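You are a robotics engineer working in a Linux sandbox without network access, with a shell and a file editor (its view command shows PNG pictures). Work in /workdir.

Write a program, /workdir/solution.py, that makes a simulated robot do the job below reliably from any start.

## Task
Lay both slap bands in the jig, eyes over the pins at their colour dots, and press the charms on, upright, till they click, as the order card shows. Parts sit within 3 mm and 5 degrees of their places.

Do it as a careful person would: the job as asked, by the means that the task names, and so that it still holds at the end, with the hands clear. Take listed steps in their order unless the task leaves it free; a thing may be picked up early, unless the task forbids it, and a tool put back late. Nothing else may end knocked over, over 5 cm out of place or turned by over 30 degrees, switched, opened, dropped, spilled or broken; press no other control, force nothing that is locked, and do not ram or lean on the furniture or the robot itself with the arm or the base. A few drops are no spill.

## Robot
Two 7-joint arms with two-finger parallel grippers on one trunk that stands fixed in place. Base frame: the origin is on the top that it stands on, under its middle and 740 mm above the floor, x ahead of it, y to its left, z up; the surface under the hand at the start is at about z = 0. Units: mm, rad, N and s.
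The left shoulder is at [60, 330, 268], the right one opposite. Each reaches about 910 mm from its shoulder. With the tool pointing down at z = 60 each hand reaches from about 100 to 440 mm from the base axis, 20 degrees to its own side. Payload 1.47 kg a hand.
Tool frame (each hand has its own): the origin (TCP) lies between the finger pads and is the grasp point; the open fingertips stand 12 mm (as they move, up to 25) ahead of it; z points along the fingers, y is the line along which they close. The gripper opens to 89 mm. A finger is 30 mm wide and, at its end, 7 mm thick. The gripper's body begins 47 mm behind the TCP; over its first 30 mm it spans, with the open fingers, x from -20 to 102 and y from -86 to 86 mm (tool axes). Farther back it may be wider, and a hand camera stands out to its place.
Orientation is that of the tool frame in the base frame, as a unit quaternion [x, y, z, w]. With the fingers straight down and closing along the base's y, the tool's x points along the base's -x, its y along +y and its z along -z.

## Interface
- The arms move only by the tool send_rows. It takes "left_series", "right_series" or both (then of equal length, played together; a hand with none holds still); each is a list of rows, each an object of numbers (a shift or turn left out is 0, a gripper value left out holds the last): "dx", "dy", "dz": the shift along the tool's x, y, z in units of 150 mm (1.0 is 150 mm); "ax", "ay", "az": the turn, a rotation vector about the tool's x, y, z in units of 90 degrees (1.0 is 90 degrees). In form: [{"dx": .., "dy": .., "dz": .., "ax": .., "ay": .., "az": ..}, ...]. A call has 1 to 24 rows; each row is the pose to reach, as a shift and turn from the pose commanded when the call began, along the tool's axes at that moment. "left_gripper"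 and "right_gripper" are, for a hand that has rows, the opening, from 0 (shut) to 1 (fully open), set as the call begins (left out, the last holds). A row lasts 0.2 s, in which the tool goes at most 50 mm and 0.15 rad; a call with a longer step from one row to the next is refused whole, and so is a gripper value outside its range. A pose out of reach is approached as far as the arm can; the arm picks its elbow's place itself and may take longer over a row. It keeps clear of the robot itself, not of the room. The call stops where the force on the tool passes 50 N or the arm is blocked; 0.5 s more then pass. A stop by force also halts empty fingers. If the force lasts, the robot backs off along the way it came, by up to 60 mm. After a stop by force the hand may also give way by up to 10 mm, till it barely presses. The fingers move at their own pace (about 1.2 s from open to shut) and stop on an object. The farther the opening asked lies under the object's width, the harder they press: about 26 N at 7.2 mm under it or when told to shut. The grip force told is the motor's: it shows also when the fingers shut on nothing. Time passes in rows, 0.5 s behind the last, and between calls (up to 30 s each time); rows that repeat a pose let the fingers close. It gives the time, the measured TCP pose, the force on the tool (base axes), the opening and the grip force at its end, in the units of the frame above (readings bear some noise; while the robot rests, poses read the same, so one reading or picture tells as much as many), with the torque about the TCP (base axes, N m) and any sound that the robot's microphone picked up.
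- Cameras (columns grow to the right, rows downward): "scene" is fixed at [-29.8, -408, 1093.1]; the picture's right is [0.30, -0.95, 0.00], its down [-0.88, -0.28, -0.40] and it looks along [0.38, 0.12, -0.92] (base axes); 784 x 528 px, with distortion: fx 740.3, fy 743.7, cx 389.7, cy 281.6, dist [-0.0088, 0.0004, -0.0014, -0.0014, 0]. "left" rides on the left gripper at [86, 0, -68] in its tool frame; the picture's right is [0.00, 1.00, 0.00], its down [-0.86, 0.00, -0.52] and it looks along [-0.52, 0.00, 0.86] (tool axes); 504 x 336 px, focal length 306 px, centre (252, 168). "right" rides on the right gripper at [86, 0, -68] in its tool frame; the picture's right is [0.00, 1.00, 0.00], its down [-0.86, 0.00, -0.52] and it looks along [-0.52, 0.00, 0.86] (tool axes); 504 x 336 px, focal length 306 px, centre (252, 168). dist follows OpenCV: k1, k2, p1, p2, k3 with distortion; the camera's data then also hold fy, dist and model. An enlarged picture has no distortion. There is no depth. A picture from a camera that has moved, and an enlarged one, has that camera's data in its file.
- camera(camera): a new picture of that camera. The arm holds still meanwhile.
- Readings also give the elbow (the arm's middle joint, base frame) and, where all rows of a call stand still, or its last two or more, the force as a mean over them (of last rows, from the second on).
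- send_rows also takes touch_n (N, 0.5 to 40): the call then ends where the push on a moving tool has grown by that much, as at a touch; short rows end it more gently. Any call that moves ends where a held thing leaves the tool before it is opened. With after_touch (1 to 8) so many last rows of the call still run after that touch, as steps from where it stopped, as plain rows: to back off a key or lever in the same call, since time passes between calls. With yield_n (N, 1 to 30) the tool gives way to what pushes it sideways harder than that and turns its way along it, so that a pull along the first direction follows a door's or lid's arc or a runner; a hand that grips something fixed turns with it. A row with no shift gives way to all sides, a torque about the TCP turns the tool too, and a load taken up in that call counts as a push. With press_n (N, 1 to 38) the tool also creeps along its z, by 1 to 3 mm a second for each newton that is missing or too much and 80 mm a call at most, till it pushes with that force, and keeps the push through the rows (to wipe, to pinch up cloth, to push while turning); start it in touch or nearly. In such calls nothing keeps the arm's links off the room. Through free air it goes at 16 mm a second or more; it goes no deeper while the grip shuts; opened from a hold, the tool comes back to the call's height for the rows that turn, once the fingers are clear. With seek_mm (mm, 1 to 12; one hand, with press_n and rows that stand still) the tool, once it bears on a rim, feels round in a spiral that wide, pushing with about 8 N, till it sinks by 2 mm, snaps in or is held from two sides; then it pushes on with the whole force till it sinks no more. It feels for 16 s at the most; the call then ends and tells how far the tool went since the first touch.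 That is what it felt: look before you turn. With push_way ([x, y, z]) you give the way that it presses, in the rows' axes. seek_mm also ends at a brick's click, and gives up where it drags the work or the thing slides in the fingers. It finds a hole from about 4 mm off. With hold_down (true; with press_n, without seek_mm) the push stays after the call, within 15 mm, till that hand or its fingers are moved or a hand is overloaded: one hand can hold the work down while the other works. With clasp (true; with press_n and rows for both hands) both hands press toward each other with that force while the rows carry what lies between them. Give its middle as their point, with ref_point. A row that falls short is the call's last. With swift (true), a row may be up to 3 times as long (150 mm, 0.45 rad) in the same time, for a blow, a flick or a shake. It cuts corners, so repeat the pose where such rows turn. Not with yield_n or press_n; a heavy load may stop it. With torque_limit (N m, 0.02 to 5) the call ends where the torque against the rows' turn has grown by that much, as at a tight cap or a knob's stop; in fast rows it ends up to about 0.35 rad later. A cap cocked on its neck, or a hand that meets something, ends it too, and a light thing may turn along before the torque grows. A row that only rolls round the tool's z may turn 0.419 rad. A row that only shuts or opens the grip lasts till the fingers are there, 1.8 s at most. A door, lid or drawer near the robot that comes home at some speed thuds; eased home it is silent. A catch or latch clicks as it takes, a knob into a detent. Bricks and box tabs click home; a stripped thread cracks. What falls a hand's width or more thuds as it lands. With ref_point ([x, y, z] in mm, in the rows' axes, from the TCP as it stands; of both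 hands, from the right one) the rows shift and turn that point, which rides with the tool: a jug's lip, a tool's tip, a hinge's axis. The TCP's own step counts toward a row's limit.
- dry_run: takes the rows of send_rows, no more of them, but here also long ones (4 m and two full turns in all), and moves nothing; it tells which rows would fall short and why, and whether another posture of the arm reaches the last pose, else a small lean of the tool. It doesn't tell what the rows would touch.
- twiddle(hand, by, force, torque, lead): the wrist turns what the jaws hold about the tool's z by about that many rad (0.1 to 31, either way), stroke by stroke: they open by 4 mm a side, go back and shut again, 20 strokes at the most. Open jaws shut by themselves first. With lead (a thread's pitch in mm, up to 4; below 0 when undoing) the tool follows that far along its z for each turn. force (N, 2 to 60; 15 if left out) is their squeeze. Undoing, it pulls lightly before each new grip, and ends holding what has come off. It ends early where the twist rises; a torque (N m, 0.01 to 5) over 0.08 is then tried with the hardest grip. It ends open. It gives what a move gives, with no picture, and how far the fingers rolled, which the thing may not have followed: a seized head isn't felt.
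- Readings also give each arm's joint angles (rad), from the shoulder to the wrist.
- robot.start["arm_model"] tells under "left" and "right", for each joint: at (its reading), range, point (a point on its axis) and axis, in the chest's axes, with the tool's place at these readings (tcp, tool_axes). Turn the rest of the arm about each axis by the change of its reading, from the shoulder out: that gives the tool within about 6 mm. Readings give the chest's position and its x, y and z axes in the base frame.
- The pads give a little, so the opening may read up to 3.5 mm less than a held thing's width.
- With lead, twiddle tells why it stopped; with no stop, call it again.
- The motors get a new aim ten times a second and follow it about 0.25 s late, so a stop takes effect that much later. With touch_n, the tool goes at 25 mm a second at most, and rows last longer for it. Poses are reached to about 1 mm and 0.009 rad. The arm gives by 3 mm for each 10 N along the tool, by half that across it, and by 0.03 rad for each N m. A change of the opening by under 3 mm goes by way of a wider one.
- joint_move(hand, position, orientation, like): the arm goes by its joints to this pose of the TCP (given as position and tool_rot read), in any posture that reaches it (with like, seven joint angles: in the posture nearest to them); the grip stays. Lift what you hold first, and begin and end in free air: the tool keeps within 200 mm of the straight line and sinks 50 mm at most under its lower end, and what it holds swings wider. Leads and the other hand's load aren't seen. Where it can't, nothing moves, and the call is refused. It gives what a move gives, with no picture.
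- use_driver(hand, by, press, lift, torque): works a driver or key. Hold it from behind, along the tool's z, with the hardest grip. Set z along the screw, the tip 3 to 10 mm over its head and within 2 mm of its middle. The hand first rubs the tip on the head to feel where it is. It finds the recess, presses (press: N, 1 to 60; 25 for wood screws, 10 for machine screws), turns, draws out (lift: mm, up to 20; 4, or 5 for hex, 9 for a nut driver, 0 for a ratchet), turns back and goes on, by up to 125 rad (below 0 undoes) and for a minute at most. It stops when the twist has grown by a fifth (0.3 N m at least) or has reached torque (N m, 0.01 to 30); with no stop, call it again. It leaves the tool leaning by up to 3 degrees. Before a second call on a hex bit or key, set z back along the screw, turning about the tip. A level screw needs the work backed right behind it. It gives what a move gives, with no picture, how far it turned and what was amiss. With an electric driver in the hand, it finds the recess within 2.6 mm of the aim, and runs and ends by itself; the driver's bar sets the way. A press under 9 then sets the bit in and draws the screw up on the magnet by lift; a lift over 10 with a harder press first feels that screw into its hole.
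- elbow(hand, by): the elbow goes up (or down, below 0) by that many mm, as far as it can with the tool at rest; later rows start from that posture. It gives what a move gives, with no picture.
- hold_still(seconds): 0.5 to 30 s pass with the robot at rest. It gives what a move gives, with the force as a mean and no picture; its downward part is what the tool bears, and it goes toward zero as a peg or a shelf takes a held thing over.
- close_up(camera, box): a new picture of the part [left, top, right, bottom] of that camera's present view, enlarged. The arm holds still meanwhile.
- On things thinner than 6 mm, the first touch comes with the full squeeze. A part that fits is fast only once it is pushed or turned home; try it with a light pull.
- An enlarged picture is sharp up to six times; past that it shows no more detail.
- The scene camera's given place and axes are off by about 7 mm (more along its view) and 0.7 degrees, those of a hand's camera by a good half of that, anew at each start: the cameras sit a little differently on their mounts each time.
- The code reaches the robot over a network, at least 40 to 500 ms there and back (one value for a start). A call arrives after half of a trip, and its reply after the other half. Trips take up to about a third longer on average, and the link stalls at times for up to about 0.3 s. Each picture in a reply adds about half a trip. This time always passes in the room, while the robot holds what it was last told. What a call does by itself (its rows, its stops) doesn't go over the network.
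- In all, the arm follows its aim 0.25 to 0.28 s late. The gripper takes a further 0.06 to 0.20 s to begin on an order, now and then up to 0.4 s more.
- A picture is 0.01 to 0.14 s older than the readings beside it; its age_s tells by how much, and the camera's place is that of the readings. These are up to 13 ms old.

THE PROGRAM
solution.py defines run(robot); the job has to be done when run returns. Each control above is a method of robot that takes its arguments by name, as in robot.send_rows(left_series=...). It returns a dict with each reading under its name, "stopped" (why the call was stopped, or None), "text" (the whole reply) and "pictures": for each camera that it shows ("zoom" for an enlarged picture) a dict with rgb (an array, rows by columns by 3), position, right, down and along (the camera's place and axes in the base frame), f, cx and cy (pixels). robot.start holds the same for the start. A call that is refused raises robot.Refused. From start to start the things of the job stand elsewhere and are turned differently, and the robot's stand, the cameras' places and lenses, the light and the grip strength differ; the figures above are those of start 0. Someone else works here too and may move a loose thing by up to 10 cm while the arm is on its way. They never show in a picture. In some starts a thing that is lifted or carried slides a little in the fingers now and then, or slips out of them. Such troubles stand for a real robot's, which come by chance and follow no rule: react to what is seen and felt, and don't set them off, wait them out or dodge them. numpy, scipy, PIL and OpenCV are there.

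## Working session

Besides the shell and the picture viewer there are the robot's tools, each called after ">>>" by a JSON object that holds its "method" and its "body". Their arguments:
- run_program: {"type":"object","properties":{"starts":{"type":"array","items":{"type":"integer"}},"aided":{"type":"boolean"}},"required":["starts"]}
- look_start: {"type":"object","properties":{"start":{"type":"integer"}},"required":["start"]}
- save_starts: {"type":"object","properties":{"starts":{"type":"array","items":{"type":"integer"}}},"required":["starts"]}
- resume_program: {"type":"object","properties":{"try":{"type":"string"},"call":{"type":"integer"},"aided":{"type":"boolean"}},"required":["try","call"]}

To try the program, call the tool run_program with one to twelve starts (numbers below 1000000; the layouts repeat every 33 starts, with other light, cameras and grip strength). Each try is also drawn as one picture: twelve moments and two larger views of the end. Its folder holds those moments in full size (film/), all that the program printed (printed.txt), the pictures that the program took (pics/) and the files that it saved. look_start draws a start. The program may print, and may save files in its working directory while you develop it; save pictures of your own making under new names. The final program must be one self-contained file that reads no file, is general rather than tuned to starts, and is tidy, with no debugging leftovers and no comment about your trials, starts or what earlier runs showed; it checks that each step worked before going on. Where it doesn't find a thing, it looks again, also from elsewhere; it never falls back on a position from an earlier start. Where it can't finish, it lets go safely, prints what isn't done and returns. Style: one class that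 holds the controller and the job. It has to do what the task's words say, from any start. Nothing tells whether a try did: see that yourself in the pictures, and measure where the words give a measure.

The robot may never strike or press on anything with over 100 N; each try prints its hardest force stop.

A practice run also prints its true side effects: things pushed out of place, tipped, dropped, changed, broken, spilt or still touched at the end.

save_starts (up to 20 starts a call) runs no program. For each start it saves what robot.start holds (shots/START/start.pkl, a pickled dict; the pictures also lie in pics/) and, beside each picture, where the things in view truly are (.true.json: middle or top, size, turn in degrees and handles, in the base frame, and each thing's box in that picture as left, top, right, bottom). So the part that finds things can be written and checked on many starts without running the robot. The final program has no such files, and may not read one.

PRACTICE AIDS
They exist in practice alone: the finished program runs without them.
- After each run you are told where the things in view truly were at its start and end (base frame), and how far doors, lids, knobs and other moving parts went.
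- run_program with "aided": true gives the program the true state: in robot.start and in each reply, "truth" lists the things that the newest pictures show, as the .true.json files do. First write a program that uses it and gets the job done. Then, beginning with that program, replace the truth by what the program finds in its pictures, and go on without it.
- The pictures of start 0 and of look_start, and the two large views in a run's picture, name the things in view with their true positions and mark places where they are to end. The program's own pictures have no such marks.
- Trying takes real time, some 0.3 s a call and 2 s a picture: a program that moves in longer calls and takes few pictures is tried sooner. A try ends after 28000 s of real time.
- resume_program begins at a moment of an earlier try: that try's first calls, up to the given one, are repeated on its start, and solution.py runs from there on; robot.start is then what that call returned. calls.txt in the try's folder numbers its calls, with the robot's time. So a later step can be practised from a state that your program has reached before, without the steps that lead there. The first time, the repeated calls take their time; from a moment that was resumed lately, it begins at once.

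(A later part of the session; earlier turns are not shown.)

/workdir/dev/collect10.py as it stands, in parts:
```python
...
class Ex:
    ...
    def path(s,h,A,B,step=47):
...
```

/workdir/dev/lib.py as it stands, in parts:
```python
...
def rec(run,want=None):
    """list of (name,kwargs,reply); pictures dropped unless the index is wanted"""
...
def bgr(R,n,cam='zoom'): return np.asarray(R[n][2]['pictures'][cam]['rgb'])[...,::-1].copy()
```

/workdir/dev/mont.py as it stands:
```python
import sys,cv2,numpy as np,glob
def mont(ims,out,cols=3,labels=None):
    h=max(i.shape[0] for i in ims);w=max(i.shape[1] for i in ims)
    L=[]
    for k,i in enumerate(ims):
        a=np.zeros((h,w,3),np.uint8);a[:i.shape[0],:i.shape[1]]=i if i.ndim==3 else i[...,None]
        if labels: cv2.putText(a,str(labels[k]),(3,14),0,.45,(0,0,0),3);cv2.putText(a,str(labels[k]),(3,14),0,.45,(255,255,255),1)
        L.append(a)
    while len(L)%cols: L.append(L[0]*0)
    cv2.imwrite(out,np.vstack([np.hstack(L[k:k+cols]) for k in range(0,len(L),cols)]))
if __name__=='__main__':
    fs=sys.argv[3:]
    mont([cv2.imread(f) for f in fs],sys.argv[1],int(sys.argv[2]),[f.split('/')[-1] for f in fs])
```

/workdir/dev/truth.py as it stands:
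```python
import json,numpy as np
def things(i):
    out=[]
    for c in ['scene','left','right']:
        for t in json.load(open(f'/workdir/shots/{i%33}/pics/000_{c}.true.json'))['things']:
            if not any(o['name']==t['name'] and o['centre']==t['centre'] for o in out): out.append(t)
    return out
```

```bash
cd /workdir/runs; sed -n '757,816p' 016_start9/log.txt | cut -c1-190
```

```text
   plan_charm d5 right p0 cost0.0 slot8 446.0 -607.2 51.5 y42.79 t0.0 > 262.6 -104.7 51.4 y-88.60 t0.0 cpu0.0
#604 t708.7 hover/travel R10 [445.8, -608.0, 99.5] F[1.9, 0.4, -0.6] w31.9 {'gripper': 0.36} 
#605 pic bring_charm/measure_charm right [161, 114, 329, 226]
   charm 5 446.1 -602.3 11.1 y40.84 t31.0 s0.993 rim1.00 k1.059 [-0.18  0.07]
   plan_charm d5 right p0 cost0.0 RELAY 445.6 -599.8 33.9 y-68.46 t0.0 > 428.0 88.0 36.5 y48.64 t0.0 cpu0.1
#607 t713.4 hover/travel R15 [445.6, -598.3, 100.4] F[0.4, -0.1, 0.4] w31.9 {'gripper': 0.36} 
#608 pic bring_charm/measure_charm right [166, 89, 334, 201]
   charm 5 447.0 -601.4 12.9 y47.01 t20.6 s0.987 rim0.91 k1.046 [-0.92 -0.24]
   plan_charm d5 right p0 cost0.0 RELAY 446.0 -600.0 33.9 y-51.73 t0.0 > 428.0 88.0 33.8 y48.64 t0.0 cpu0.1
#609 t715.6 bring_charm/take R4 [446.4, -599.3, 48.5] F[0.2, 0.2, 0.4] w31.9 {'gripper': 0.36} 
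#610 t717.5 bring_charm/take R6 [445.5, -600.6, 32.9] F[0.4, -0.2, -0.6] w31.7 {'touch_n': 5.0} 
#611 t719.2 take/grip R1 [445.8, -600.6, 34.0] F[0.1, 0.3, 1.9] w20.2 {'gripper': 0.13} 
#613 t724.0 set_down/travel R20 [429.5, 87.8, 82.2] F[0.0, -0.2, -0.3] w20.2  
#614 t725.1 set_down/travel R2 [429.6, 87.5, 55.6] F[-0.1, 0.1, -0.5] w20.2  
#615 t727.5 bring_charm/set_down R9 [427.5, 88.8, 33.7] F[-0.4, 0.7, 1.9] w20.2 {'touch_n': 3.0} 
#616 t728.5 let_go/grip R1 [427.6, 88.7, 32.8] F[-0.2, 0.4, 1.0] w31.5 {'gripper': 0.36} 
#617 t729.9 set_down/let_go R4 [427.8, 89.3, 52.9] F[0.1, -0.5, -0.4] w31.5  
   plan_charm d5 right p0 cost0.0 slot8 428.5 89.9 28.4 y-32.72 t0.0 > 262.6 -104.7 51.4 y91.40 t0.0 cpu0.1
#619 t733.4 hover/travel R13 [428.0, 89.8, 99.6] F[-1.6, -0.1, 0.0] w31.5 {'gripper': 0.36} 
#620 pic bring_charm/measure_charm right [163, 93, 331, 205]
   charm 5 423.4 87.4 9.2 y143.74 t0.0 s0.988 rim0.99 k1.045 [-0.04  0.02]
   plan_charm d5 right p0 cost0.0 slot8 423.7 87.2 28.4 y-36.26 t0.0 > 262.6 -104.7 51.4 y91.40 t0.0 cpu0.1
#621 t735.4 bring_charm/take R3 [424.8, 85.9, 40.8] F[-0.8, 0.2, -0.6] w31.5 {'gripper': 0.36} 
#622 t737.2 bring_charm/take R6 [423.6, 88.7, 29.9] F[0.0, 0.3, 0.5] w31.5 {'touch_n': 5.0} 
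#623 t738.3 bring_charm/take R2 [423.7, 87.8, 28.7] F[-0.2, -0.2, 0.0] w31.5 {'touch_n': 5.0} 
#624 t740.2 take/grip R1 [423.7, 87.8, 28.7] F[-0.5, -0.2, 0.0] w20.1 {'gripper': 0.13} 
#626 t745.0 seat_charm/travel R20 [262.3, -104.5, 98.8] F[0.5, -0.3, -0.2] w19.5  
#627 pic seat_charm/measure_held right [183, 192, 309, 276]
   fit measure_held charm 261.7 -103.5 80.2 y-97.95 t0.1 d[-0.6 -0.6  0.1] s1.00 [1.0, 1.0, 1.0, 1.0, 1.0]
#628 pic seat_charm/find_stud right [0, 0, 504, 336]
   fit follow_jig JIG 301.2 -151.0 19.8 y-88.80 t0.0 d[-0.7  1.5 -0.2] s0.77 [0.9, 1.0, 1.0, 0.0, 0.0, 0.0, 0.5]
   fit laid_band BAND 265.1 -151.8 23.0 y-88.64 t0.0 d[ 0.  -0.1 -0. ] s0.96 [1.0, 0.9, 0.0, 1.0, 0.0, 0.0, 0.0, 0.0, 0.0]
#629 t746.9 bring_charm/seat_charm R4 [264.2, -106.6, 60.2] F[-0.8, -0.9, 0.4] w19.5  
#630 t747.9 seat_charm/settle R2 [263.9, -105.8, 59.0] F[0.6, 0.8, 0.0] w19.5  
#631 t750.1 bring_charm/seat_charm R8 [264.0, -105.5, 52.5] F[2.4, 0.3, 0.8] w19.5 {'touch_n': 4.0} 
#632 t751.4 let_go/grip R1 [263.1, -105.9, 51.5] F[0.5, -0.1, 0.1] w32.2 {'gripper': 0.36} 
#633 t752.8 seat_charm/let_go R4 [263.7, -104.9, 71.8] F[0.5, -0.9, 0.3] w32.2  
#635 t756.4 travel/take_posture R14 [296.5, -497.2, 220.4] F[0.8, 0.3, -0.3] w32.2  
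#636 t760.8 JOINT hover/travel/take_posture right like[-0.6, -0.3, -0.0, 2.4, 0.0, 0.9, -0.8] got[-0.6, -0.6, -0.0, 2.6, -0.0, 1.2, -0.7] 
#638 t764.0 hover/travel R12 [262.2, -103.8, 97.9] F[0.1, 0.5, -0.6] w32.2 {'gripper': 0.36} 
#639 pic inspect/find_stud right [0, 0, 504, 336]
   fit follow_jig JIG 301.1 -151.0 19.9 y-88.78 t0.1 d[ 0.  -0.1 -0.1] s0.83 [0.7, 1.0, 1.0, 0.0, 0.0, 0.8, 0.7]
   fit laid_band BAND 265.2 -151.8 23.0 y-88.78 t0.0 d[0. 0. 0.] s0.00 [0.0, 0.0, 0.0, 0.0, 0.0, 0.0, 0.0, 0.0, 0.0]
Setback: the band no longer lies right
#641 t767.4 check_band/look_down_on R12 [268.1, -152.0, 157.6] F[1.0, -0.2, 0.1] w88.8 {'gripper': 1.0} 
#642 pic check_band/look_down_on right [0, 0, 504, 336]
   fit follow_jig JIG 301.0 -151.4 19.6 y-88.66 t0.0 d[ 0.4 -0.1 -0.4] s0.79 [0.4, 1.0, 1.0, 0.0, 0.8, 0.7, 0.8]
   fit laid_band BAND 264.4 -152.2 23.1 y-88.75 t0.0 d[-0.1 -0.6  0.1] s0.62 [1.0, 0.2, 0.0, 0.0, 0.0, 0.0, 0.0, 0.0, 0.0]
#644 t772.5 check_band/look_down_on R20 [263.9, -152.6, 157.1] F[0.0, -0.2, 0.1] w88.5 {'gripper': 1.0} 
#645 t773.7 check_band/look_down_on R3 [263.9, -152.7, 157.0] F[-0.3, -0.2, 0.1] w88.5 {'gripper': 1.0} 
#646 pic check_band/look_down_on right [0, 0, 504, 336]
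   fit follow_jig JIG 300.3 -151.8 19.5 y-88.67 t0.1 d[ 0.3 -0.7 -0.5] s0.73 [0.5, 1.0, 0.9, 0.4, 0.6, 0.7, 0.7]
   fit laid_band BAND 263.8 -152.4 23.1 y-88.61 t0.0 d[-0.2 -0.5  0.1] s0.67 [1.0, 0.3, 0.0, 0.0, 0.0, 0.0, 0.0, 0.0, 0.0]
   check_band True cpu0.3
#648 t777.5 hover/travel R12 [262.9, -105.5, 99.4] F[-0.3, -0.4, -0.4] w31.9 {'gripper': 0.36} 
#649 pic inspect/find_stud right [0, 0, 504, 336]
   fit follow_jig JIG 301.3 -151.2 19.7 y-88.68 t0.1 d[-0.5  1.  -0.3] s0.79 [0.7, 1.0, 1.0, 0.0, 0.0, 0.8, 0.6]
   fit laid_band BAND 265.3 -152.1 23.0 y-88.68 t0.0 d[-0.  0.  0.] s0.00 [0.0, 0.0, 0.0, 0.0, 0.0, 0.0, 0.0, 0.0, 0.0]
Setback: the band no longer lies right
#651 t780.9 check_band/look_down_on R12 [267.2, -150.2, 156.6] F[0.1, -0.6, -0.6] w88.5 {'gripper': 1.0} 
```

```bash
cd /workdir/runs; sed -n '397,505p' 016_start19/log.txt | cut -c1-170 | grep -v '^    *\^' | awk 'NR<16 || NR>48'
```

```text
   plan_charm d4 right p0 cost112.8 RELAY 330.5 182.7 28.4 y75.00 t0.0 > 298.0 62.0 28.5 y58.74 t0.0 cpu0.6
#346 t503.6 hover/travel R14 [331.4, 181.8, 101.1] F[-0.6, -0.6, 0.6] w31.9 {'gripper': 0.36} 
#347 pic bring_charm/measure_charm right [165, 84, 333, 196]
   charm 4 333.1 190.3 16.1 y93.99 t0.0 s0.960 rim0.93 k1.155 [0.05 0.03]
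   plan_charm d4 right p0 cost0.0 slot7 333.2 190.7 35.4 y57.99 t0.0 > 382.4 -77.8 51.4 y1.19 t0.0 cpu0.7
#348 t507.5 bring_charm/take R4 [334.3, 191.0, 48.7] F[0.3, 0.2, -0.2] w31.9 {'gripper': 0.36} 
#349 t509.5 bring_charm/take R6 [331.5, 190.6, 34.0] F[0.3, -0.6, -0.9] w31.9 {'touch_n': 5.0} 
#350 t510.7 bring_charm/take R2 [332.7, 190.9, 34.6] F[-0.1, 0.7, 0.8] w31.9 {'touch_n': 5.0} 
#351 t512.7 take/grip R1 [332.6, 190.9, 35.8] F[-1.0, 0.9, 0.3] w19.4 {'gripper': 0.13} 
#353 t516.3 seat_charm/travel R11 [381.1, -76.9, 99.9] F[-0.2, -0.5, 0.3] w12.1  ['stopped in row 11 (right hand): the held thing left the tool; the commanded pose is now
Setback: the thing slipped out of the fingers
#355 t518.5 search/look_down_on R5 [369.0, -78.0, 258.9] F[-1.0, -0.6, -0.1] w88.2 {'gripper': 1.0} 
#356 pic search/look_down_on right [0, 0, 504, 336]
#357 pic search/scan right [210, 197, 294, 253]
   charm 8 239.6 -79.8 30.6 y-0.87 t0.0 s0.992 rim1.00 k1.056 [0.11 0.04]
   inspect slot7 d4 askew-0.03 off[0.2 0.3] clickedTrue cpu0.5
   plan_charm d2 right p0 cost0.0 slot4 290.5 -423.2 35.1 y-130.05 t0.0 > 271.3 -152.0 51.4 y1.12 t0.0 cpu0.2
#384 t560.4 hover/travel R17 [291.5, -423.8, 98.0] F[-0.4, -0.4, -0.1] w32.1 {'gripper': 0.36} 
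#385 pic bring_charm/measure_charm right [169, 103, 337, 215]
   charm 2 290.2 -424.0 17.7 y50.17 t0.0 s0.993 rim1.00 k0.960 [-0.03 -0.06]
   plan_charm d2 right p0 cost0.0 slot4 290.5 -423.7 35.4 y-129.83 t0.0 > 271.3 -152.0 51.4 y1.12 t0.0 cpu0.2
#386 t563.1 bring_charm/take R3 [289.4, -423.1, 50.8] F[0.7, 0.1, 0.2] w32.1 {'gripper': 0.36} 
#387 t565.2 bring_charm/take R6 [290.3, -422.9, 36.4] F[-0.4, -0.3, -0.4] w32.1 {'touch_n': 5.0} 
#388 t566.4 bring_charm/take R2 [290.6, -423.0, 35.4] F[-0.7, 1.0, -0.1] w32.1 {'touch_n': 5.0} 
#389 t568.3 take/grip R1 [290.1, -423.0, 34.6] F[0.6, -0.6, -0.3] w20.0 {'gripper': 0.13} 
#391 t573.5 seat_charm/travel R20 [269.5, -151.7, 99.3] F[0.3, -0.3, 0.1] w20.0  
#392 pic seat_charm/measure_held right [187, 201, 313, 285]
   fit measure_held charm 269.3 -152.3 81.7 y-178.94 t0.9 d[ 0.6  0.6 -0. ] s1.00 [1.0, 1.0, 1.0, 1.0]
#393 pic seat_charm/find_stud right [0, 0, 504, 336]
   fit follow_jig JIG 306.2 -114.9 19.9 y-179.06 t0.0 d[ 0.4 -0.4 -0.1] s0.43 [0.1, 0.0, 0.0, 0.0, 0.0, 0.0, 0.8]
   fit follow_jig JIG 306.1 -114.9 19.9 y-179.08 t0.0 d[ 0.5 -0.4 -0.1] s0.44 [0.1, 0.0, 0.0, 0.0, 0.0, 0.0, 0.8]
Setback: the jig is no longer where it was seen
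While recovering: LinAlgError('0-dimensional array given. Array must be at least two-dimensional')
While recovering: LinAlgError('0-dimensional array given. Array must be at least two-dimensional')
While recovering: LinAlgError('0-dimensional array given. Array must be at least two-dimensional')
#394 t578.9 <module>/recover R20 [272.0, -151.5, 54.4] F[-0.3, 1.2, 0.8] w20.0 {'touch_n': 3.0} ["stopped in row 17 (right hand): the force on the tool changed by as much
#395 t580.3 let_go/grip R1 [272.1, -151.5, 54.4] F[-0.9, 0.4, -0.8] w31.9 {'gripper': 0.36} 
#396 t581.9 recover/let_go R4 [271.6, -152.3, 74.1] F[0.0, 0.6, -0.4] w31.9  
#397 t583.1 recover/rise R2 [271.5, -153.0, 100.0] F[-0.4, -0.5, 0.3] w31.9  
#398 t585.4 survey/rise R7 [268.5, -151.3, 339.7] F[0.1, -0.1, -0.2] w31.9  
#399 t586.6 survey/rise L2 [111.3, 720.7, 340.0] F[0.6, 0.4, 0.7] w88.9  
#400 t591.5 find_jig/survey L20 [317.3, 726.0, 342.1] F[0.0, -0.3, 0.2] w88.9 R20 [333.3, -725.2, 347.4] F[0.3, -1.2, -0.4] w88.5 {'gripper': 1.0} 
#401 t592.7 find_jig/survey L2 [329.5, 725.6, 342.7] F[0.6, -0.7, 0.1] w88.9 R2 [333.2, -725.3, 347.4] F[-0.4, -0.2, -0.1] w88.5 {'gripper': 1.0} 
#402 pic find_jig/survey left [0, 0, 504, 336]
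#403 pic find_jig/survey right [0, 0, 504, 336]
#404 t595.9 find_jig/survey L7 [328.0, 499.0, 340.0] F[0.5, 0.1, -0.5] w88.9 R7 [333.3, -498.9, 342.4] F[-0.3, 0.1, -0.2] w88.5 {'gripper': 1.0} 
#405 pic find_jig/survey left [0, 0, 504, 336]
#406 pic find_jig/survey right [0, 0, 504, 336]
#407 t599.1 find_jig/survey L7 [330.1, 235.2, 343.3] F[0.2, -0.3, -0.1] w88.9 R7 [331.9, -235.1, 343.6] F[0.2, 0.4, 0.5] w88.5 {'gripper': 1.0} 
#408 pic find_jig/survey left [0, 0, 504, 336]
#409 pic find_jig/survey right [0, 0, 504, 336]
#410 t601.3 find_jig/survey L2 [325.8, 190.8, 344.8] F[-0.6, -0.1, 0.5] w88.9 R2 [329.2, -191.6, 342.9] F[-0.3, -0.3, -0.8] w88.5 {'gripper': 1.0} 
#411 pic find_jig/survey left [0, 0, 504, 336]
#412 pic find_jig/survey right [0, 0, 504, 336]
BUG Traceback (most recent call last):
  File "solution.py", line 1667, in _step
    try: return _oldstep(self)
                ~~~~~~~~^^^^^^
  File "solution.py", line 1566, in step
    self.find_jig()
    ~~~~~~~~~~~~~^^
  File "solution.py", line 989, in find_jig
    self.survey()
    ~~~~~~~~~~~^^
  File "solution.py", line 1657, in _wrapped
    t=_time.process_time();r=old(self,*a,**k);print(f'   {name}',show(self,r,*a),f'cpu{_time.process_time()-t:.1f}');return r
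                             ~~~^^^^^^^^^^^^^
  File "solution.py", line 973, in survey
    self.map_table()
    ~~~~~~~~~~~~~~^^
  File "solution.py", line 982, in map_table
    if norm(MAP[labels == label] - self.jig[:2, 3], axis=1).min() < 250])
                                   ~~~~~~~~^^^^^^^
TypeError: 'NoneType' object is not subscriptable

Setback: 'NoneType' object is not subscriptable
```

```bash
cd /workdir/runs; sed -n '55,70p;296,304p;362,373p;471,474p;506,516p' 016_start14/log.txt | cut -c1-330; echo; sed -n '60,72p' 016_start19/log.txt | cut -c1-200
```

```text
#64 pic <module>/calibrate left [0, 0, 504, 336]
#66 t88.4 <module>/calibrate L10 [349.8, -254.2, 225.0] F[0.0, 0.8, 0.2] w88.9 {'gripper': 1.0} 
#67 pic <module>/calibrate left [0, 0, 504, 336]
   fit calibrate JIG 273.8 -241.5 20.2 y-170.65 t0.0 d[0.2 0.1 0.2] s0.92 [0.8, 0.9, 0.9, 1.0, 1.0, 0.9, 0.9] seat 1.8 1.2 5.1 y-0.29 t0.4
#69 t92.8 find_band/look_down_on L9 [133.1, -13.4, 247.8] F[0.3, -0.2, 0.3] w88.9 {'gripper': 1.0} 
#70 pic find_band/look_down_on left [0, 0, 504, 336]
   find_band 146.3 -14.6 19.2 y-83.77 t3.2 cpu1.0
#72 t96.6 hover/travel L14 [143.5, -17.4, 119.7] F[0.8, -0.2, -0.3] w42.5 {'gripper': 0.47} 
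#73 pic <module>/lay_band left [0, 0, 504, 336]
   fit lay_band BAND 146.7 -14.4 20.0 y-83.92 t3.1 d[-0.2  0.4  0.7] s0.82 [1.0, 0.8, 1.0, 0.8, 0.9, 0.8, 0.7, 0.5, 0.0]
#74 t98.1 lay_band/take L4 [146.9, -14.4, 53.8] F[-0.2, 0.0, -0.7] w42.5 {'gripper': 0.47} 
#75 t99.9 lay_band/take L6 [146.0, -13.4, 40.5] F[-0.7, -0.1, -0.1] w42.5 {'touch_n': 5.0} 
#76 t101.6 take/grip L1 [146.1, -14.8, 43.7] F[-0.2, 0.4, 4.1] w14.7 {'gripper': 0.19} 
#77 t103.4 take/grip L1 [146.5, -14.9, 44.0] F[-0.1, -0.5, -0.6] w41.9 {'gripper': 0.47} 
Setback: the thing is not in the fingers
#78 t104.6 recover/rise L3 [144.3, -13.9, 99.2] F[0.0, 1.0, -0.7] w41.9  
#263 t288.2 hover/travel R11 [473.9, -535.7, 100.3] F[-0.4, 0.0, 0.3] w31.7 {'gripper': 0.36} 
#264 pic bring_charm/measure_charm right [170, 99, 338, 211]
   charm 0 472.9 -537.0 9.8 y-77.02 t0.0 s0.984 rim1.00 k1.018 [-0.04  0.  ]
   plan_charm d0 right p0 cost0.1 RELAY 472.9 -536.9 28.4 y75.00 t0.0 > 324.0 -94.0 28.3 y101.79 t0.0 cpu0.1
#265 t290.2 bring_charm/take R3 [472.4, -537.2, 41.1] F[0.8, 0.2, -0.3] w31.7 {'gripper': 0.36} 
#266 t292.0 bring_charm/take R6 [474.3, -536.1, 27.9] F[0.2, 0.3, 0.2] w31.7 {'touch_n': 5.0} 
#267 t293.2 take/grip R1 [474.3, -536.1, 27.8] F[0.7, -0.6, -0.5] w11.8 {'gripper': 0.13} 
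#268 t294.4 take/grip R1 [474.3, -536.1, 27.8] F[-0.4, 0.8, 0.0] w31.7 {'gripper': 0.36} 
Setback: the thing is not in the fingers
   plan_charm d4 right p1 cost2.4 slot13 306.3 37.2 35.2 y16.78 t0.0 > 183.6 -220.9 51.4 y9.45 t0.0 cpu0.0
#321 dry travel/reachable ['right hand would fall short: row 7, 8, 9, 10, 11, 12 (row 7: joint 1 at its end (1 is at the shoulder); short by 25.0 mm and 0.017 rad; another posture of the arm reaches the last pose)']
#322 dry travel/reachable ['right hand would fall short: row 12, 13, 14, 15, 16, 17 (row 12: joint 1 at its end (1 is at the shoulder); short by 20.0 mm and 0.017 rad; another posture of the arm reaches the last pose)']
#323 dry travel/reachable ['right hand would fall short: row 7, 8, 9, 10, 11, 12, 13, 14 (row 7: joint 1 at its end (1 is at the shoulder); short by 22.0 mm and 0.017 rad; another posture of the arm reaches the last pose)']
#325 t364.9 travel/take_posture R8 [296.6, -497.5, 219.9] F[0.0, -0.8, 0.2] w31.8  
#326 t366.5 JOINT hover/travel/take_posture right like[-0.0, -0.3, -0.5, 2.4, 3.0, -0.9, -2.2] got[0.2, -0.1, -0.7, 2.2, 3.1, -1.1, -2.3] 
#327 dry travel/reachable ['right hand would fall short: row 12, 13, 14, 15, 16, 17 (row 12: joint 1 at its end (1 is at the shoulder); short by 19.0 mm and 0.052 rad; another posture of the arm reaches the last pose)']
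#328 dry travel/reachable ['right hand would fall short: row 14, 15, 16, 17, 18, 19 (row 14: joint 1 at its end (1 is at the shoulder); short by 17.0 mm and 0.052 rad; another posture of the arm reaches the last pose)']
#329 dry travel/reachable ['right hand would fall short: row 12, 13, 14, 15, 16, 17, 18, 19 (row 12: joint 1 at its end (1 is at the shoulder); short by 18.0 mm and 0.052 rad; another posture of the arm reaches the last pose)']
Setback: no way to the next pose
   plan_charm d4 right p0 cost0.0 RELAY 345.5 129.1 35.6 y30.00 t0.0 > 324.0 -94.0 28.8 y41.79 t0.0 cpu0.3
#331 t368.1 travel/take_posture R2 [296.2, -495.7, 220.0] F[-0.6, -0.7, -0.3] w31.8  
   plan_charm d2 right p-1 cost1.8 slot4 317.2 -534.8 37.0 y120.66 t0.0 > 244.6 -283.4 51.4 y24.41 t0.0 cpu0.1
#415 t501.3 travel/take_posture R10 [299.2, -497.2, 219.2] F[0.3, 0.4, -0.6] w31.7  
#416 joint_move REFUSED travel/take_posture it found no way there; nothing moved
BUG Traceback (most recent call last):
           ~~~~~~~~~~~~^^
Refused: it found no way there; nothing moved

Setback: it found no way there; nothing moved
   plan_charm d2 right p-1 cost1.8 slot4 311.9 -584.5 35.4 y117.19 t0.0 > 244.6 -283.4 51.4 y24.41 t0.0 cpu0.1
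#418 t502.4 travel/take_posture R2 [295.5, -494.7, 220.2] F[-0.2, 0.4, 0.0] w31.7  
#419 t510.8 JOINT hover/travel/take_posture right like[-1.2, -0.3, 0.5, 2.4, -3.0, -0.9, 0.1] got[-1.3, -0.1, 0.6, 2.2, -3.1, -1.1, 0.2] 
#421 t512.9 hover/travel R5 [312.2, -583.7, 99.0] F[0.0, 0.3, -0.3] w31.7 {'gripper': 0.36} 
#422 pic bring_charm/measure_charm right [170, 104, 338, 216]

#71 t110.8 find_band/look_down_on L11 [280.4, 301.0, 246.1] F[-0.6, -0.2, -1.1] w88.9 {'gripper': 1.0} 
#72 pic find_band/look_down_on left [0, 0, 504, 336]
   find_band 236.4 295.4 20.0 y-85.51 t2.7 cpu1.1
#74 t115.3 use/park L12 [113.9, 715.7, 304.1] F[0.8, 0.1, 1.0] w88.9  
#76 t121.3 hover/travel R20 [204.2, -26.9, 168.3] F[0.9, 0.0, -0.4] w42.2 {'gripper': 0.47} 
#77 t124.4 hover/travel R7 [239.4, 229.9, 118.2] F[-0.8, 1.2, -0.4] w42.2 {'gripper': 0.47} 
#78 pic <module>/lay_band right [0, 0, 504, 336]
   fit lay_band BAND 235.7 295.9 19.3 y-85.41 t2.6 d[-0.6 -0.8 -0.7] s0.95 [1.0, 0.0, 0.0, 0.0, 0.0, 0.8, 1.0, 1.0, 1.0]
#79 t126.5 lay_band/take R4 [240.2, 228.7, 52.0] F[-0.6, -0.7, 1.3] w42.2 {'gripper': 0.47} 
#80 t128.6 lay_band/take R6 [242.3, 231.0, 40.4] F[0.1, 0.6, 2.1] w42.2 {'touch_n': 5.0} 
#81 t130.6 take/grip R1 [241.5, 232.1, 43.4] F[-0.4, -0.2, 4.9] w18.5 {'gripper': 0.19} 
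#82 t133.2 take/grip R1 [241.4, 231.9, 43.7] F[0.0, 0.1, -0.5] w41.9 {'gripper': 0.47} 
Setback: the thing is not in the fingers
```

```bash
cd /workdir/runs; sed -n '447,502p' 016_start1/log.txt | cut -c1-215
```

```text
   plan_charm d2 right p0 cost0.0 slot2 341.5 -460.5 34.7 y121.20 t0.0 > 307.2 -160.7 51.4 y9.82 t0.0 cpu0.3
#382 t559.6 hover/travel R10 [343.0, -461.1, 99.8] F[0.1, -0.8, 0.4] w32.2 {'gripper': 0.36} 
#383 pic bring_charm/measure_charm right [169, 103, 337, 215]
   charm 2 341.7 -460.3 17.6 y-58.94 t0.0 s0.977 rim1.00 k1.025 [-0.04 -0.02]
   plan_charm d2 right p0 cost0.0 slot2 341.8 -460.6 35.4 y121.06 t0.0 > 307.2 -160.7 51.4 y9.82 t0.0 cpu0.3
#384 t562.5 bring_charm/take R3 [340.5, -459.7, 48.5] F[0.5, -0.1, 0.5] w32.2 {'gripper': 0.36} 
#385 t564.5 bring_charm/take R6 [342.0, -460.6, 34.9] F[-0.2, 0.4, 0.0] w32.2 {'touch_n': 5.0} 
#386 t566.7 take/grip R1 [341.8, -460.5, 34.8] F[0.4, -0.1, -0.4] w19.8 {'gripper': 0.13} 
#388 t571.4 seat_charm/travel R18 [307.1, -161.1, 99.8] F[0.1, 0.5, 0.8] w19.8  
#389 pic seat_charm/measure_held right [194, 206, 320, 290]
   fit measure_held charm 305.2 -160.9 81.8 y-169.82 t0.8 d[ 1.8 -0.6 -0.1] s1.00 [1.0, 1.0, 1.0, 1.0]
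   fit measure_held charm 304.3 -161.0 81.0 y-169.59 t0.5 d[-1.3 -0.6 -1. ] s1.00 [1.0, 1.0, 1.0, 1.0]
   fit measure_held charm 304.3 -161.0 81.0 y-169.58 t0.5 d[-1.3 -0.6  2. ] s1.00 [1.0, 1.0, 1.0, 1.0]
   fit measure_held charm 304.4 -161.0 81.0 y-169.60 t0.5 d[ 2.7 -0.6 -1. ] s1.00 [1.0, 1.0, 1.0, 1.0]
   fit measure_held charm 312.7 -160.0 85.6 y133.70 t18.8 d[-5.7 -0.2  6.6] s0.45 [0.4, 0.3, 0.5, 0.6]
   fit measure_held charm 314.5 -158.5 84.2 y-139.75 t9.9 d[-3.7 -1.3  2.1] s0.46 [0.1, 0.3, 0.6, 0.8]
   fit measure_held charm 309.6 -159.5 76.6 y-177.89 t5.3 d[ 1.2 -1.2 -2.4] s0.38 [0.4, 0.1, 0.3, 0.7]
#390 pic seat_charm/find_stud right [0, 0, 504, 336]
   fit follow_jig JIG 281.5 -129.2 19.8 y-170.05 t0.0 d[ 0.   0.6 -0.2] s0.69 [0.5, 0.0, 0.0, 0.9, 0.7, 0.0, 0.0]
   fit laid_band BAND 287.7 -164.2 23.0 y-170.01 t0.0 d[-0.1 -0.5  0. ] s0.92 [0.9, 0.0, 0.9, 1.0, 0.9, 0.0, 0.0, 0.0, 0.0]
#391 t574.2 bring_charm/seat_charm R4 [306.9, -159.9, 59.3] F[0.0, 0.7, -0.3] w19.8  
#392 t575.4 seat_charm/settle R2 [308.6, -160.5, 59.3] F[0.0, 1.1, 0.4] w19.8  
#393 t577.6 bring_charm/seat_charm R9 [309.3, -158.8, 55.7] F[0.3, 0.7, 1.2] w19.8 {'touch_n': 4.0} ["stopped in row 7 (right hand): the force on the tool changed by as much as was asked; the commanded pose now lies
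#394 t580.6 bring_charm/seat_charm R2 [310.1, -159.7, 50.9] F[-0.5, 0.6, 1.2] w19.8 {'press_n': 6.0, 'seek_mm': 3.0} ['the right tool went since the first touch: [0.6, 0.0, -3.8]', 'heard: snap', 'stopped in row 2 (
#395 t582.1 let_go/grip R1 [310.0, -159.6, 50.8] F[0.6, -0.5, -0.3] w32.2 {'gripper': 0.36} 
#396 t583.7 seat_charm/let_go R4 [310.2, -159.1, 71.2] F[0.1, -0.8, -0.3] w32.2  
#398 t585.3 hover/travel R2 [307.6, -160.4, 99.4] F[0.9, -0.2, 0.3] w32.2 {'gripper': 0.36} 
#399 pic inspect/find_stud right [0, 0, 504, 336]
   fit follow_jig JIG 281.2 -129.1 19.9 y-170.10 t0.0 d[ 0.3 -0.1 -0.1] s0.73 [0.5, 0.0, 0.0, 0.9, 0.8, 0.0, 0.0]
   fit laid_band BAND 289.1 -162.7 23.1 y-169.35 t0.0 d[-2.  -1.5  0.1] s0.84 [0.9, 0.0, 0.6, 1.0, 0.0, 0.9, 0.8, 0.0, 0.0]
Setback: the band no longer lies right
#401 t589.3 check_band/look_down_on R12 [288.5, -167.9, 156.3] F[-0.3, 0.8, -0.4] w89.0 {'gripper': 1.0} 
#402 pic check_band/look_down_on right [0, 0, 504, 336]
   fit follow_jig JIG 281.2 -129.2 19.8 y-170.12 t0.0 d[ 0.   0.  -0.2] s0.79 [0.4, 1.0, 1.0, 0.8, 1.0, 0.6, 0.7]
   fit laid_band BAND 287.5 -162.5 23.0 y-169.31 t0.0 d[-0.5 -2.1  0. ] s0.34 [0.7, 0.0, 0.2, 0.4, 0.0, 0.4, 0.3, 0.0, 0.0]
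#404 t595.0 check_band/look_down_on R20 [285.6, -163.5, 156.8] F[0.4, 0.4, 0.6] w89.0 {'gripper': 1.0} 
#405 t596.4 check_band/look_down_on R3 [286.1, -163.1, 157.1] F[-0.2, 0.1, 0.6] w89.0 {'gripper': 1.0} 
#406 pic check_band/look_down_on right [0, 0, 504, 336]
   fit follow_jig JIG 281.1 -128.7 19.8 y-170.15 t0.1 d[-0.  -0.5 -0.2] s0.91 [0.8, 1.0, 1.0, 1.0, 0.9, 0.7, 0.0]
   fit laid_band BAND 288.0 -162.9 23.0 y-169.38 t0.0 d[-0.9 -1.  -0. ] s0.37 [0.7, 0.1, 0.2, 0.3, 0.0, 0.4, 0.5, 0.0, 0.0]
   fit check_band BAND 287.8 -162.7 23.6 y-169.33 t0.6 d[-0.7 -1.3  0.6] s0.35 [0.7, 0.0, 0.2, 0.4, 0.0, 0.4, 0.4, 0.0, 0.0]
   check_band False cpu0.3
#408 t599.4 find_band/look_down_on R4 [287.2, -180.4, 248.6] F[-0.4, 0.4, 0.5] w89.0 {'gripper': 1.0} 
#409 pic find_band/look_down_on right [0, 0, 504, 336]
#411 t602.0 find_band/look_down_on R4 [216.8, -115.6, 280.6] F[-0.2, 0.4, 1.3] w89.0 {'gripper': 1.0} 
#412 pic find_band/look_down_on right [0, 0, 504, 336]
   find_band 261.1 -167.8 22.6 y-169.04 t3.4 cpu1.0
#414 t606.4 hover/travel R13 [261.5, -170.7, 120.1] F[-0.5, 0.1, -0.6] w42.0 {'gripper': 0.47} 
#415 pic <module>/lay_band right [0, 0, 504, 336]
   fit lay_band BAND 262.2 -167.6 22.9 y-169.40 t3.4 d[-1.1 -0.   0.3] s0.55 [1.0, 0.0, 1.0, 0.2, 0.0, 0.7, 0.2, 0.0, 0.0]
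#416 t608.5 lay_band/take R4 [262.5, -167.8, 59.6] F[-0.1, -0.3, -1.2] w42.0 {'gripper': 0.47} 
#417 t610.5 lay_band/take R6 [263.3, -168.2, 45.8] F[0.9, 0.4, -0.6] w42.0 {'touch_n': 5.0} 
#418 t612.1 take/grip R1 [263.9, -167.8, 47.4] F[0.2, -1.4, 4.7] w17.1 {'gripper': 0.19} 
#419 t614.4 take/grip R1 [263.8, -167.8, 47.6] F[-0.1, 0.5, -0.2] w42.0 {'gripper': 0.47} 
Setback: the thing is not in the fingers
#420 t615.8 recover/rise R3 [262.8, -168.2, 99.7] F[-0.1, -0.5, 0.0] w42.0  
```

```bash
cd /workdir; grep -n -A22 "def lay_band\|def take" src_v2/h_job.py | grep -n -i "tip_reach\|grip(\|touch_n" ; for s in 9 14 19 1; do echo == $s; grep -E -A4 "fit lay_band" runs/016_start$s/log.txt | grep -E "fit lay|touch_n|grip " | cut -c1-110 | head -14; done; python3 -c "
import sys;sys.path.insert(0,'dev')
from truth import things
print([[t['tilt'] for t in things(i) if t['name']=='slap band'] for i in range(33)])"
```

```text
5:20-        self.move(grasp, 7, touch_n=5.0)
7:22-            self.move(grasp, 7, touch_n=5.0)
10:25-        self.grip(width - 8)
13:28-        self.check_grip()
15:30-    def check_grip(self):
20:35-        self.grip(self.held.opening)
== 9
   fit lay_band BAND 212.8 166.6 19.8 y-86.48 t7.0 d[-1.   1.7  1.2] s0.79 [1.0, 0.0, 0.5, 0.8, 0.6, 0.8, 0.9,
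#80 t112.5 lay_band/take R6 [211.6, 166.6, 39.2] F[-0.5, 0.7, 0.1] w42.2 {'touch_n': 5.0} 
#81 t113.5 lay_band/take R2 [210.9, 166.7, 40.8] F[1.1, -0.7, -0.1] w42.2 {'touch_n': 5.0} 
#82 t115.7 take/grip R1 [211.0, 166.6, 39.6] F[0.1, -0.3, 0.1] w25.1 {'gripper': 0.19} 
   fit lay_band BAND 223.8 -471.9 19.1 y-92.18 t3.5 d[-0.5  0.1  1.1] s0.93 [1.0, 0.9, 1.0, 1.0, 1.0, 1.0, 0.8
#112 t159.1 lay_band/take R6 [222.8, -471.2, 41.1] F[-0.3, -0.2, 0.1] w41.6 {'touch_n': 5.0} 
#113 t160.1 lay_band/take R2 [221.6, -471.1, 40.2] F[-0.8, 0.3, 0.5] w41.6 {'touch_n': 5.0} 
#114 t162.1 take/grip R1 [221.7, -471.1, 40.1] F[-0.3, -0.2, 0.3] w25.2 {'gripper': 0.19} 
   fit lay_band BAND 268.6 -150.5 26.1 y-87.81 t1.4 d[-0.4  0.3  1. ] s0.99 [1.0, 0.0, 0.8, 1.0, 1.0, 1.0, 1.0
#153 t217.8 lay_band/take R6 [268.1, -152.4, 46.0] F[-0.5, -0.1, -0.1] w41.6 {'touch_n': 5.0} 
#154 t219.7 take/grip R1 [268.9, -152.2, 46.3] F[2.7, 0.6, -0.2] w24.9 {'gripper': 0.19} 
== 14
   fit lay_band BAND 146.7 -14.4 20.0 y-83.92 t3.1 d[-0.2  0.4  0.7] s0.82 [1.0, 0.8, 1.0, 0.8, 0.9, 0.8, 0.7,
#75 t99.9 lay_band/take L6 [146.0, -13.4, 40.5] F[-0.7, -0.1, -0.1] w42.5 {'touch_n': 5.0} 
#76 t101.6 take/grip L1 [146.1, -14.8, 43.7] F[-0.2, 0.4, 4.1] w14.7 {'gripper': 0.19} 
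#77 t103.4 take/grip L1 [146.5, -14.9, 44.0] F[-0.1, -0.5, -0.6] w41.9 {'gripper': 0.47} 
   fit lay_band BAND 151.4 -15.6 20.3 y-83.87 t1.8 d[-0.   0.3  0.6] s0.87 [1.0, 0.8, 1.0, 1.0, 1.0, 1.0, 0.8,
#87 t116.8 lay_band/take L6 [153.1, -14.7, 39.2] F[-0.2, 0.8, -0.1] w41.8 {'touch_n': 5.0} 
#88 t118.7 take/grip L1 [153.1, -14.6, 39.3] F[-0.2, 0.5, 0.5] w25.0 {'gripper': 0.19} 
   fit lay_band BAND 118.9 -527.2 19.2 y-62.05 t2.7 d[-0.3 -0.   1.4] s0.98 [1.0, 0.0, 1.0, 0.8, 1.0, 1.0, 1.0
#126 t171.9 lay_band/take R6 [118.0, -528.7, 40.0] F[0.4, -0.1, 0.0] w41.9 {'touch_n': 5.0} 
#127 t173.8 take/grip R1 [118.3, -528.8, 40.0] F[0.0, -0.5, 0.2] w24.7 {'gripper': 0.19} 
== 19
   fit lay_band BAND 235.7 295.9 19.3 y-85.41 t2.6 d[-0.6 -0.8 -0.7] s0.95 [1.0, 0.0, 0.0, 0.0, 0.0, 0.8, 1.0,
#80 t128.6 lay_band/take R6 [242.3, 231.0, 40.4] F[0.1, 0.6, 2.1] w42.2 {'touch_n': 5.0} 
#81 t130.6 take/grip R1 [241.5, 232.1, 43.4] F[-0.4, -0.2, 4.9] w18.5 {'gripper': 0.19} 
#82 t133.2 take/grip R1 [241.4, 231.9, 43.7] F[0.0, 0.1, -0.5] w41.9 {'gripper': 0.47} 
   fit lay_band BAND 236.4 295.5 19.0 y-89.33 t0.3 d[-0.5 -0.   0.3] s0.93 [1.0, 0.0, 0.0, 0.0, 0.7, 0.9, 1.0,
#91 t148.5 lay_band/take R6 [236.8, 253.3, 40.0] F[-1.1, 0.2, 0.1] w41.8 {'touch_n': 5.0} 
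#92 t150.6 take/grip R1 [236.6, 253.2, 39.9] F[0.0, 1.1, 1.7] w24.5 {'gripper': 0.19} 
   fit lay_band BAND 200.3 -371.0 19.9 y-100.71 t1.6 d[ 0.9 -0.   1.7] s0.92 [1.0, 0.7, 0.8, 1.0, 0.8, 1.0, 1.
#135 t222.6 lay_band/take R6 [184.2, -453.1, 40.6] F[-0.1, 0.4, -0.1] w41.5 {'touch_n': 5.0} 
#136 t224.7 take/grip R1 [184.6, -453.3, 41.1] F[0.7, -0.9, 3.8] w25.4 {'gripper': 0.19} 
== 1
   fit lay_band BAND 213.6 153.0 20.1 y-69.24 t2.8 d[ 0.1 -0.7  0.5] s0.86 [1.0, 0.7, 1.0, 1.0, 1.0, 1.0, 0.7,
#75 t120.2 lay_band/take L6 [212.0, 152.4, 40.3] F[-0.2, 0.4, 0.4] w41.5 {'touch_n': 5.0} 
#76 t122.3 take/grip L1 [212.0, 152.5, 40.3] F[0.7, 0.6, 0.2] w25.1 {'gripper': 0.19} 
   fit lay_band BAND 181.5 -407.5 19.6 y-82.35 t0.1 d[ 0.8 -0.1  1.7] s0.95 [1.0, 0.8, 1.0, 1.0, 1.0, 1.0, 0.9
#108 t181.2 lay_band/take R6 [183.3, -426.3, 40.5] F[0.0, 0.4, 0.3] w41.8 {'touch_n': 5.0} 
#109 t183.4 take/grip R1 [183.5, -426.4, 40.6] F[0.0, -0.1, -0.1] w25.2 {'gripper': 0.19} 
   fit lay_band BAND 262.2 -167.6 22.9 y-169.40 t3.4 d[-1.1 -0.   0.3] s0.55 [1.0, 0.0, 1.0, 0.2, 0.0, 0.7, 0.
#417 t610.5 lay_band/take R6 [263.3, -168.2, 45.8] F[0.9, 0.4, -0.6] w42.0 {'touch_n': 5.0} 
#418 t612.1 take/grip R1 [263.9, -167.8, 47.4] F[0.2, -1.4, 4.7] w17.1 {'gripper': 0.19} 
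#419 t614.4 take/grip R1 [263.8, -167.8, 47.6] F[-0.1, 0.5, -0.2] w42.0 {'gripper': 0.47} 
   fit lay_band BAND 261.9 -164.2 22.9 y-166.98 t0.7 d[-0.3 -0.   0.1] s0.62 [1.0, 0.0, 1.0, 0.2, 0.0, 0.8, 0.
#428 t629.1 lay_band/take R6 [262.0, -164.8, 46.0] F[0.3, 0.3, -0.3] w41.4 {'touch_n': 5.0} 
#429 t630.7 take/grip R1 [262.8, -163.7, 48.1] F[-0.6, -0.8, 6.7] w16.9 {'gripper': 0.19} 
#430 t632.7 take/grip R1 [262.8, -163.6, 48.2] F[0.2, 0.1, -0.1] w41.6 {'gripper': 0.47} 
[[0, 0], [0, 0], [0, 0], [0, 0], [0, 0], [0], [0], [0, 0], [0, 0], [0, 0], [0, 0], [0, 0], [0, 0], [0, 0], [0, 0], [0, 0], [0, 0], [0], [0, 0], [0, 0], [0, 0], [0, 0], [0, 0], [0, 0], [0, 0], [0, 0], [0, 0], [0, 0], [0, 0], [0, 0], [0, 0], [0], [0, 0]]
```

```bash
cd /workdir; cat > /tmp/a.py <<'E'
exec(open('/workdir/dev/lib.py').read())
R=rec('016_start1',{390,399,402,406})
ims=[cv2.resize(bgr(R,n),None,fx=1.5,fy=1.5,interpolation=cv2.INTER_CUBIC) for n in (390,399,402,406)]
cv2.imwrite('v/a.png',np.vstack([np.hstack(ims[:2]),np.hstack(ims[2:])]))
E
python3 /tmp/a.py
```

```text
(no output)
```

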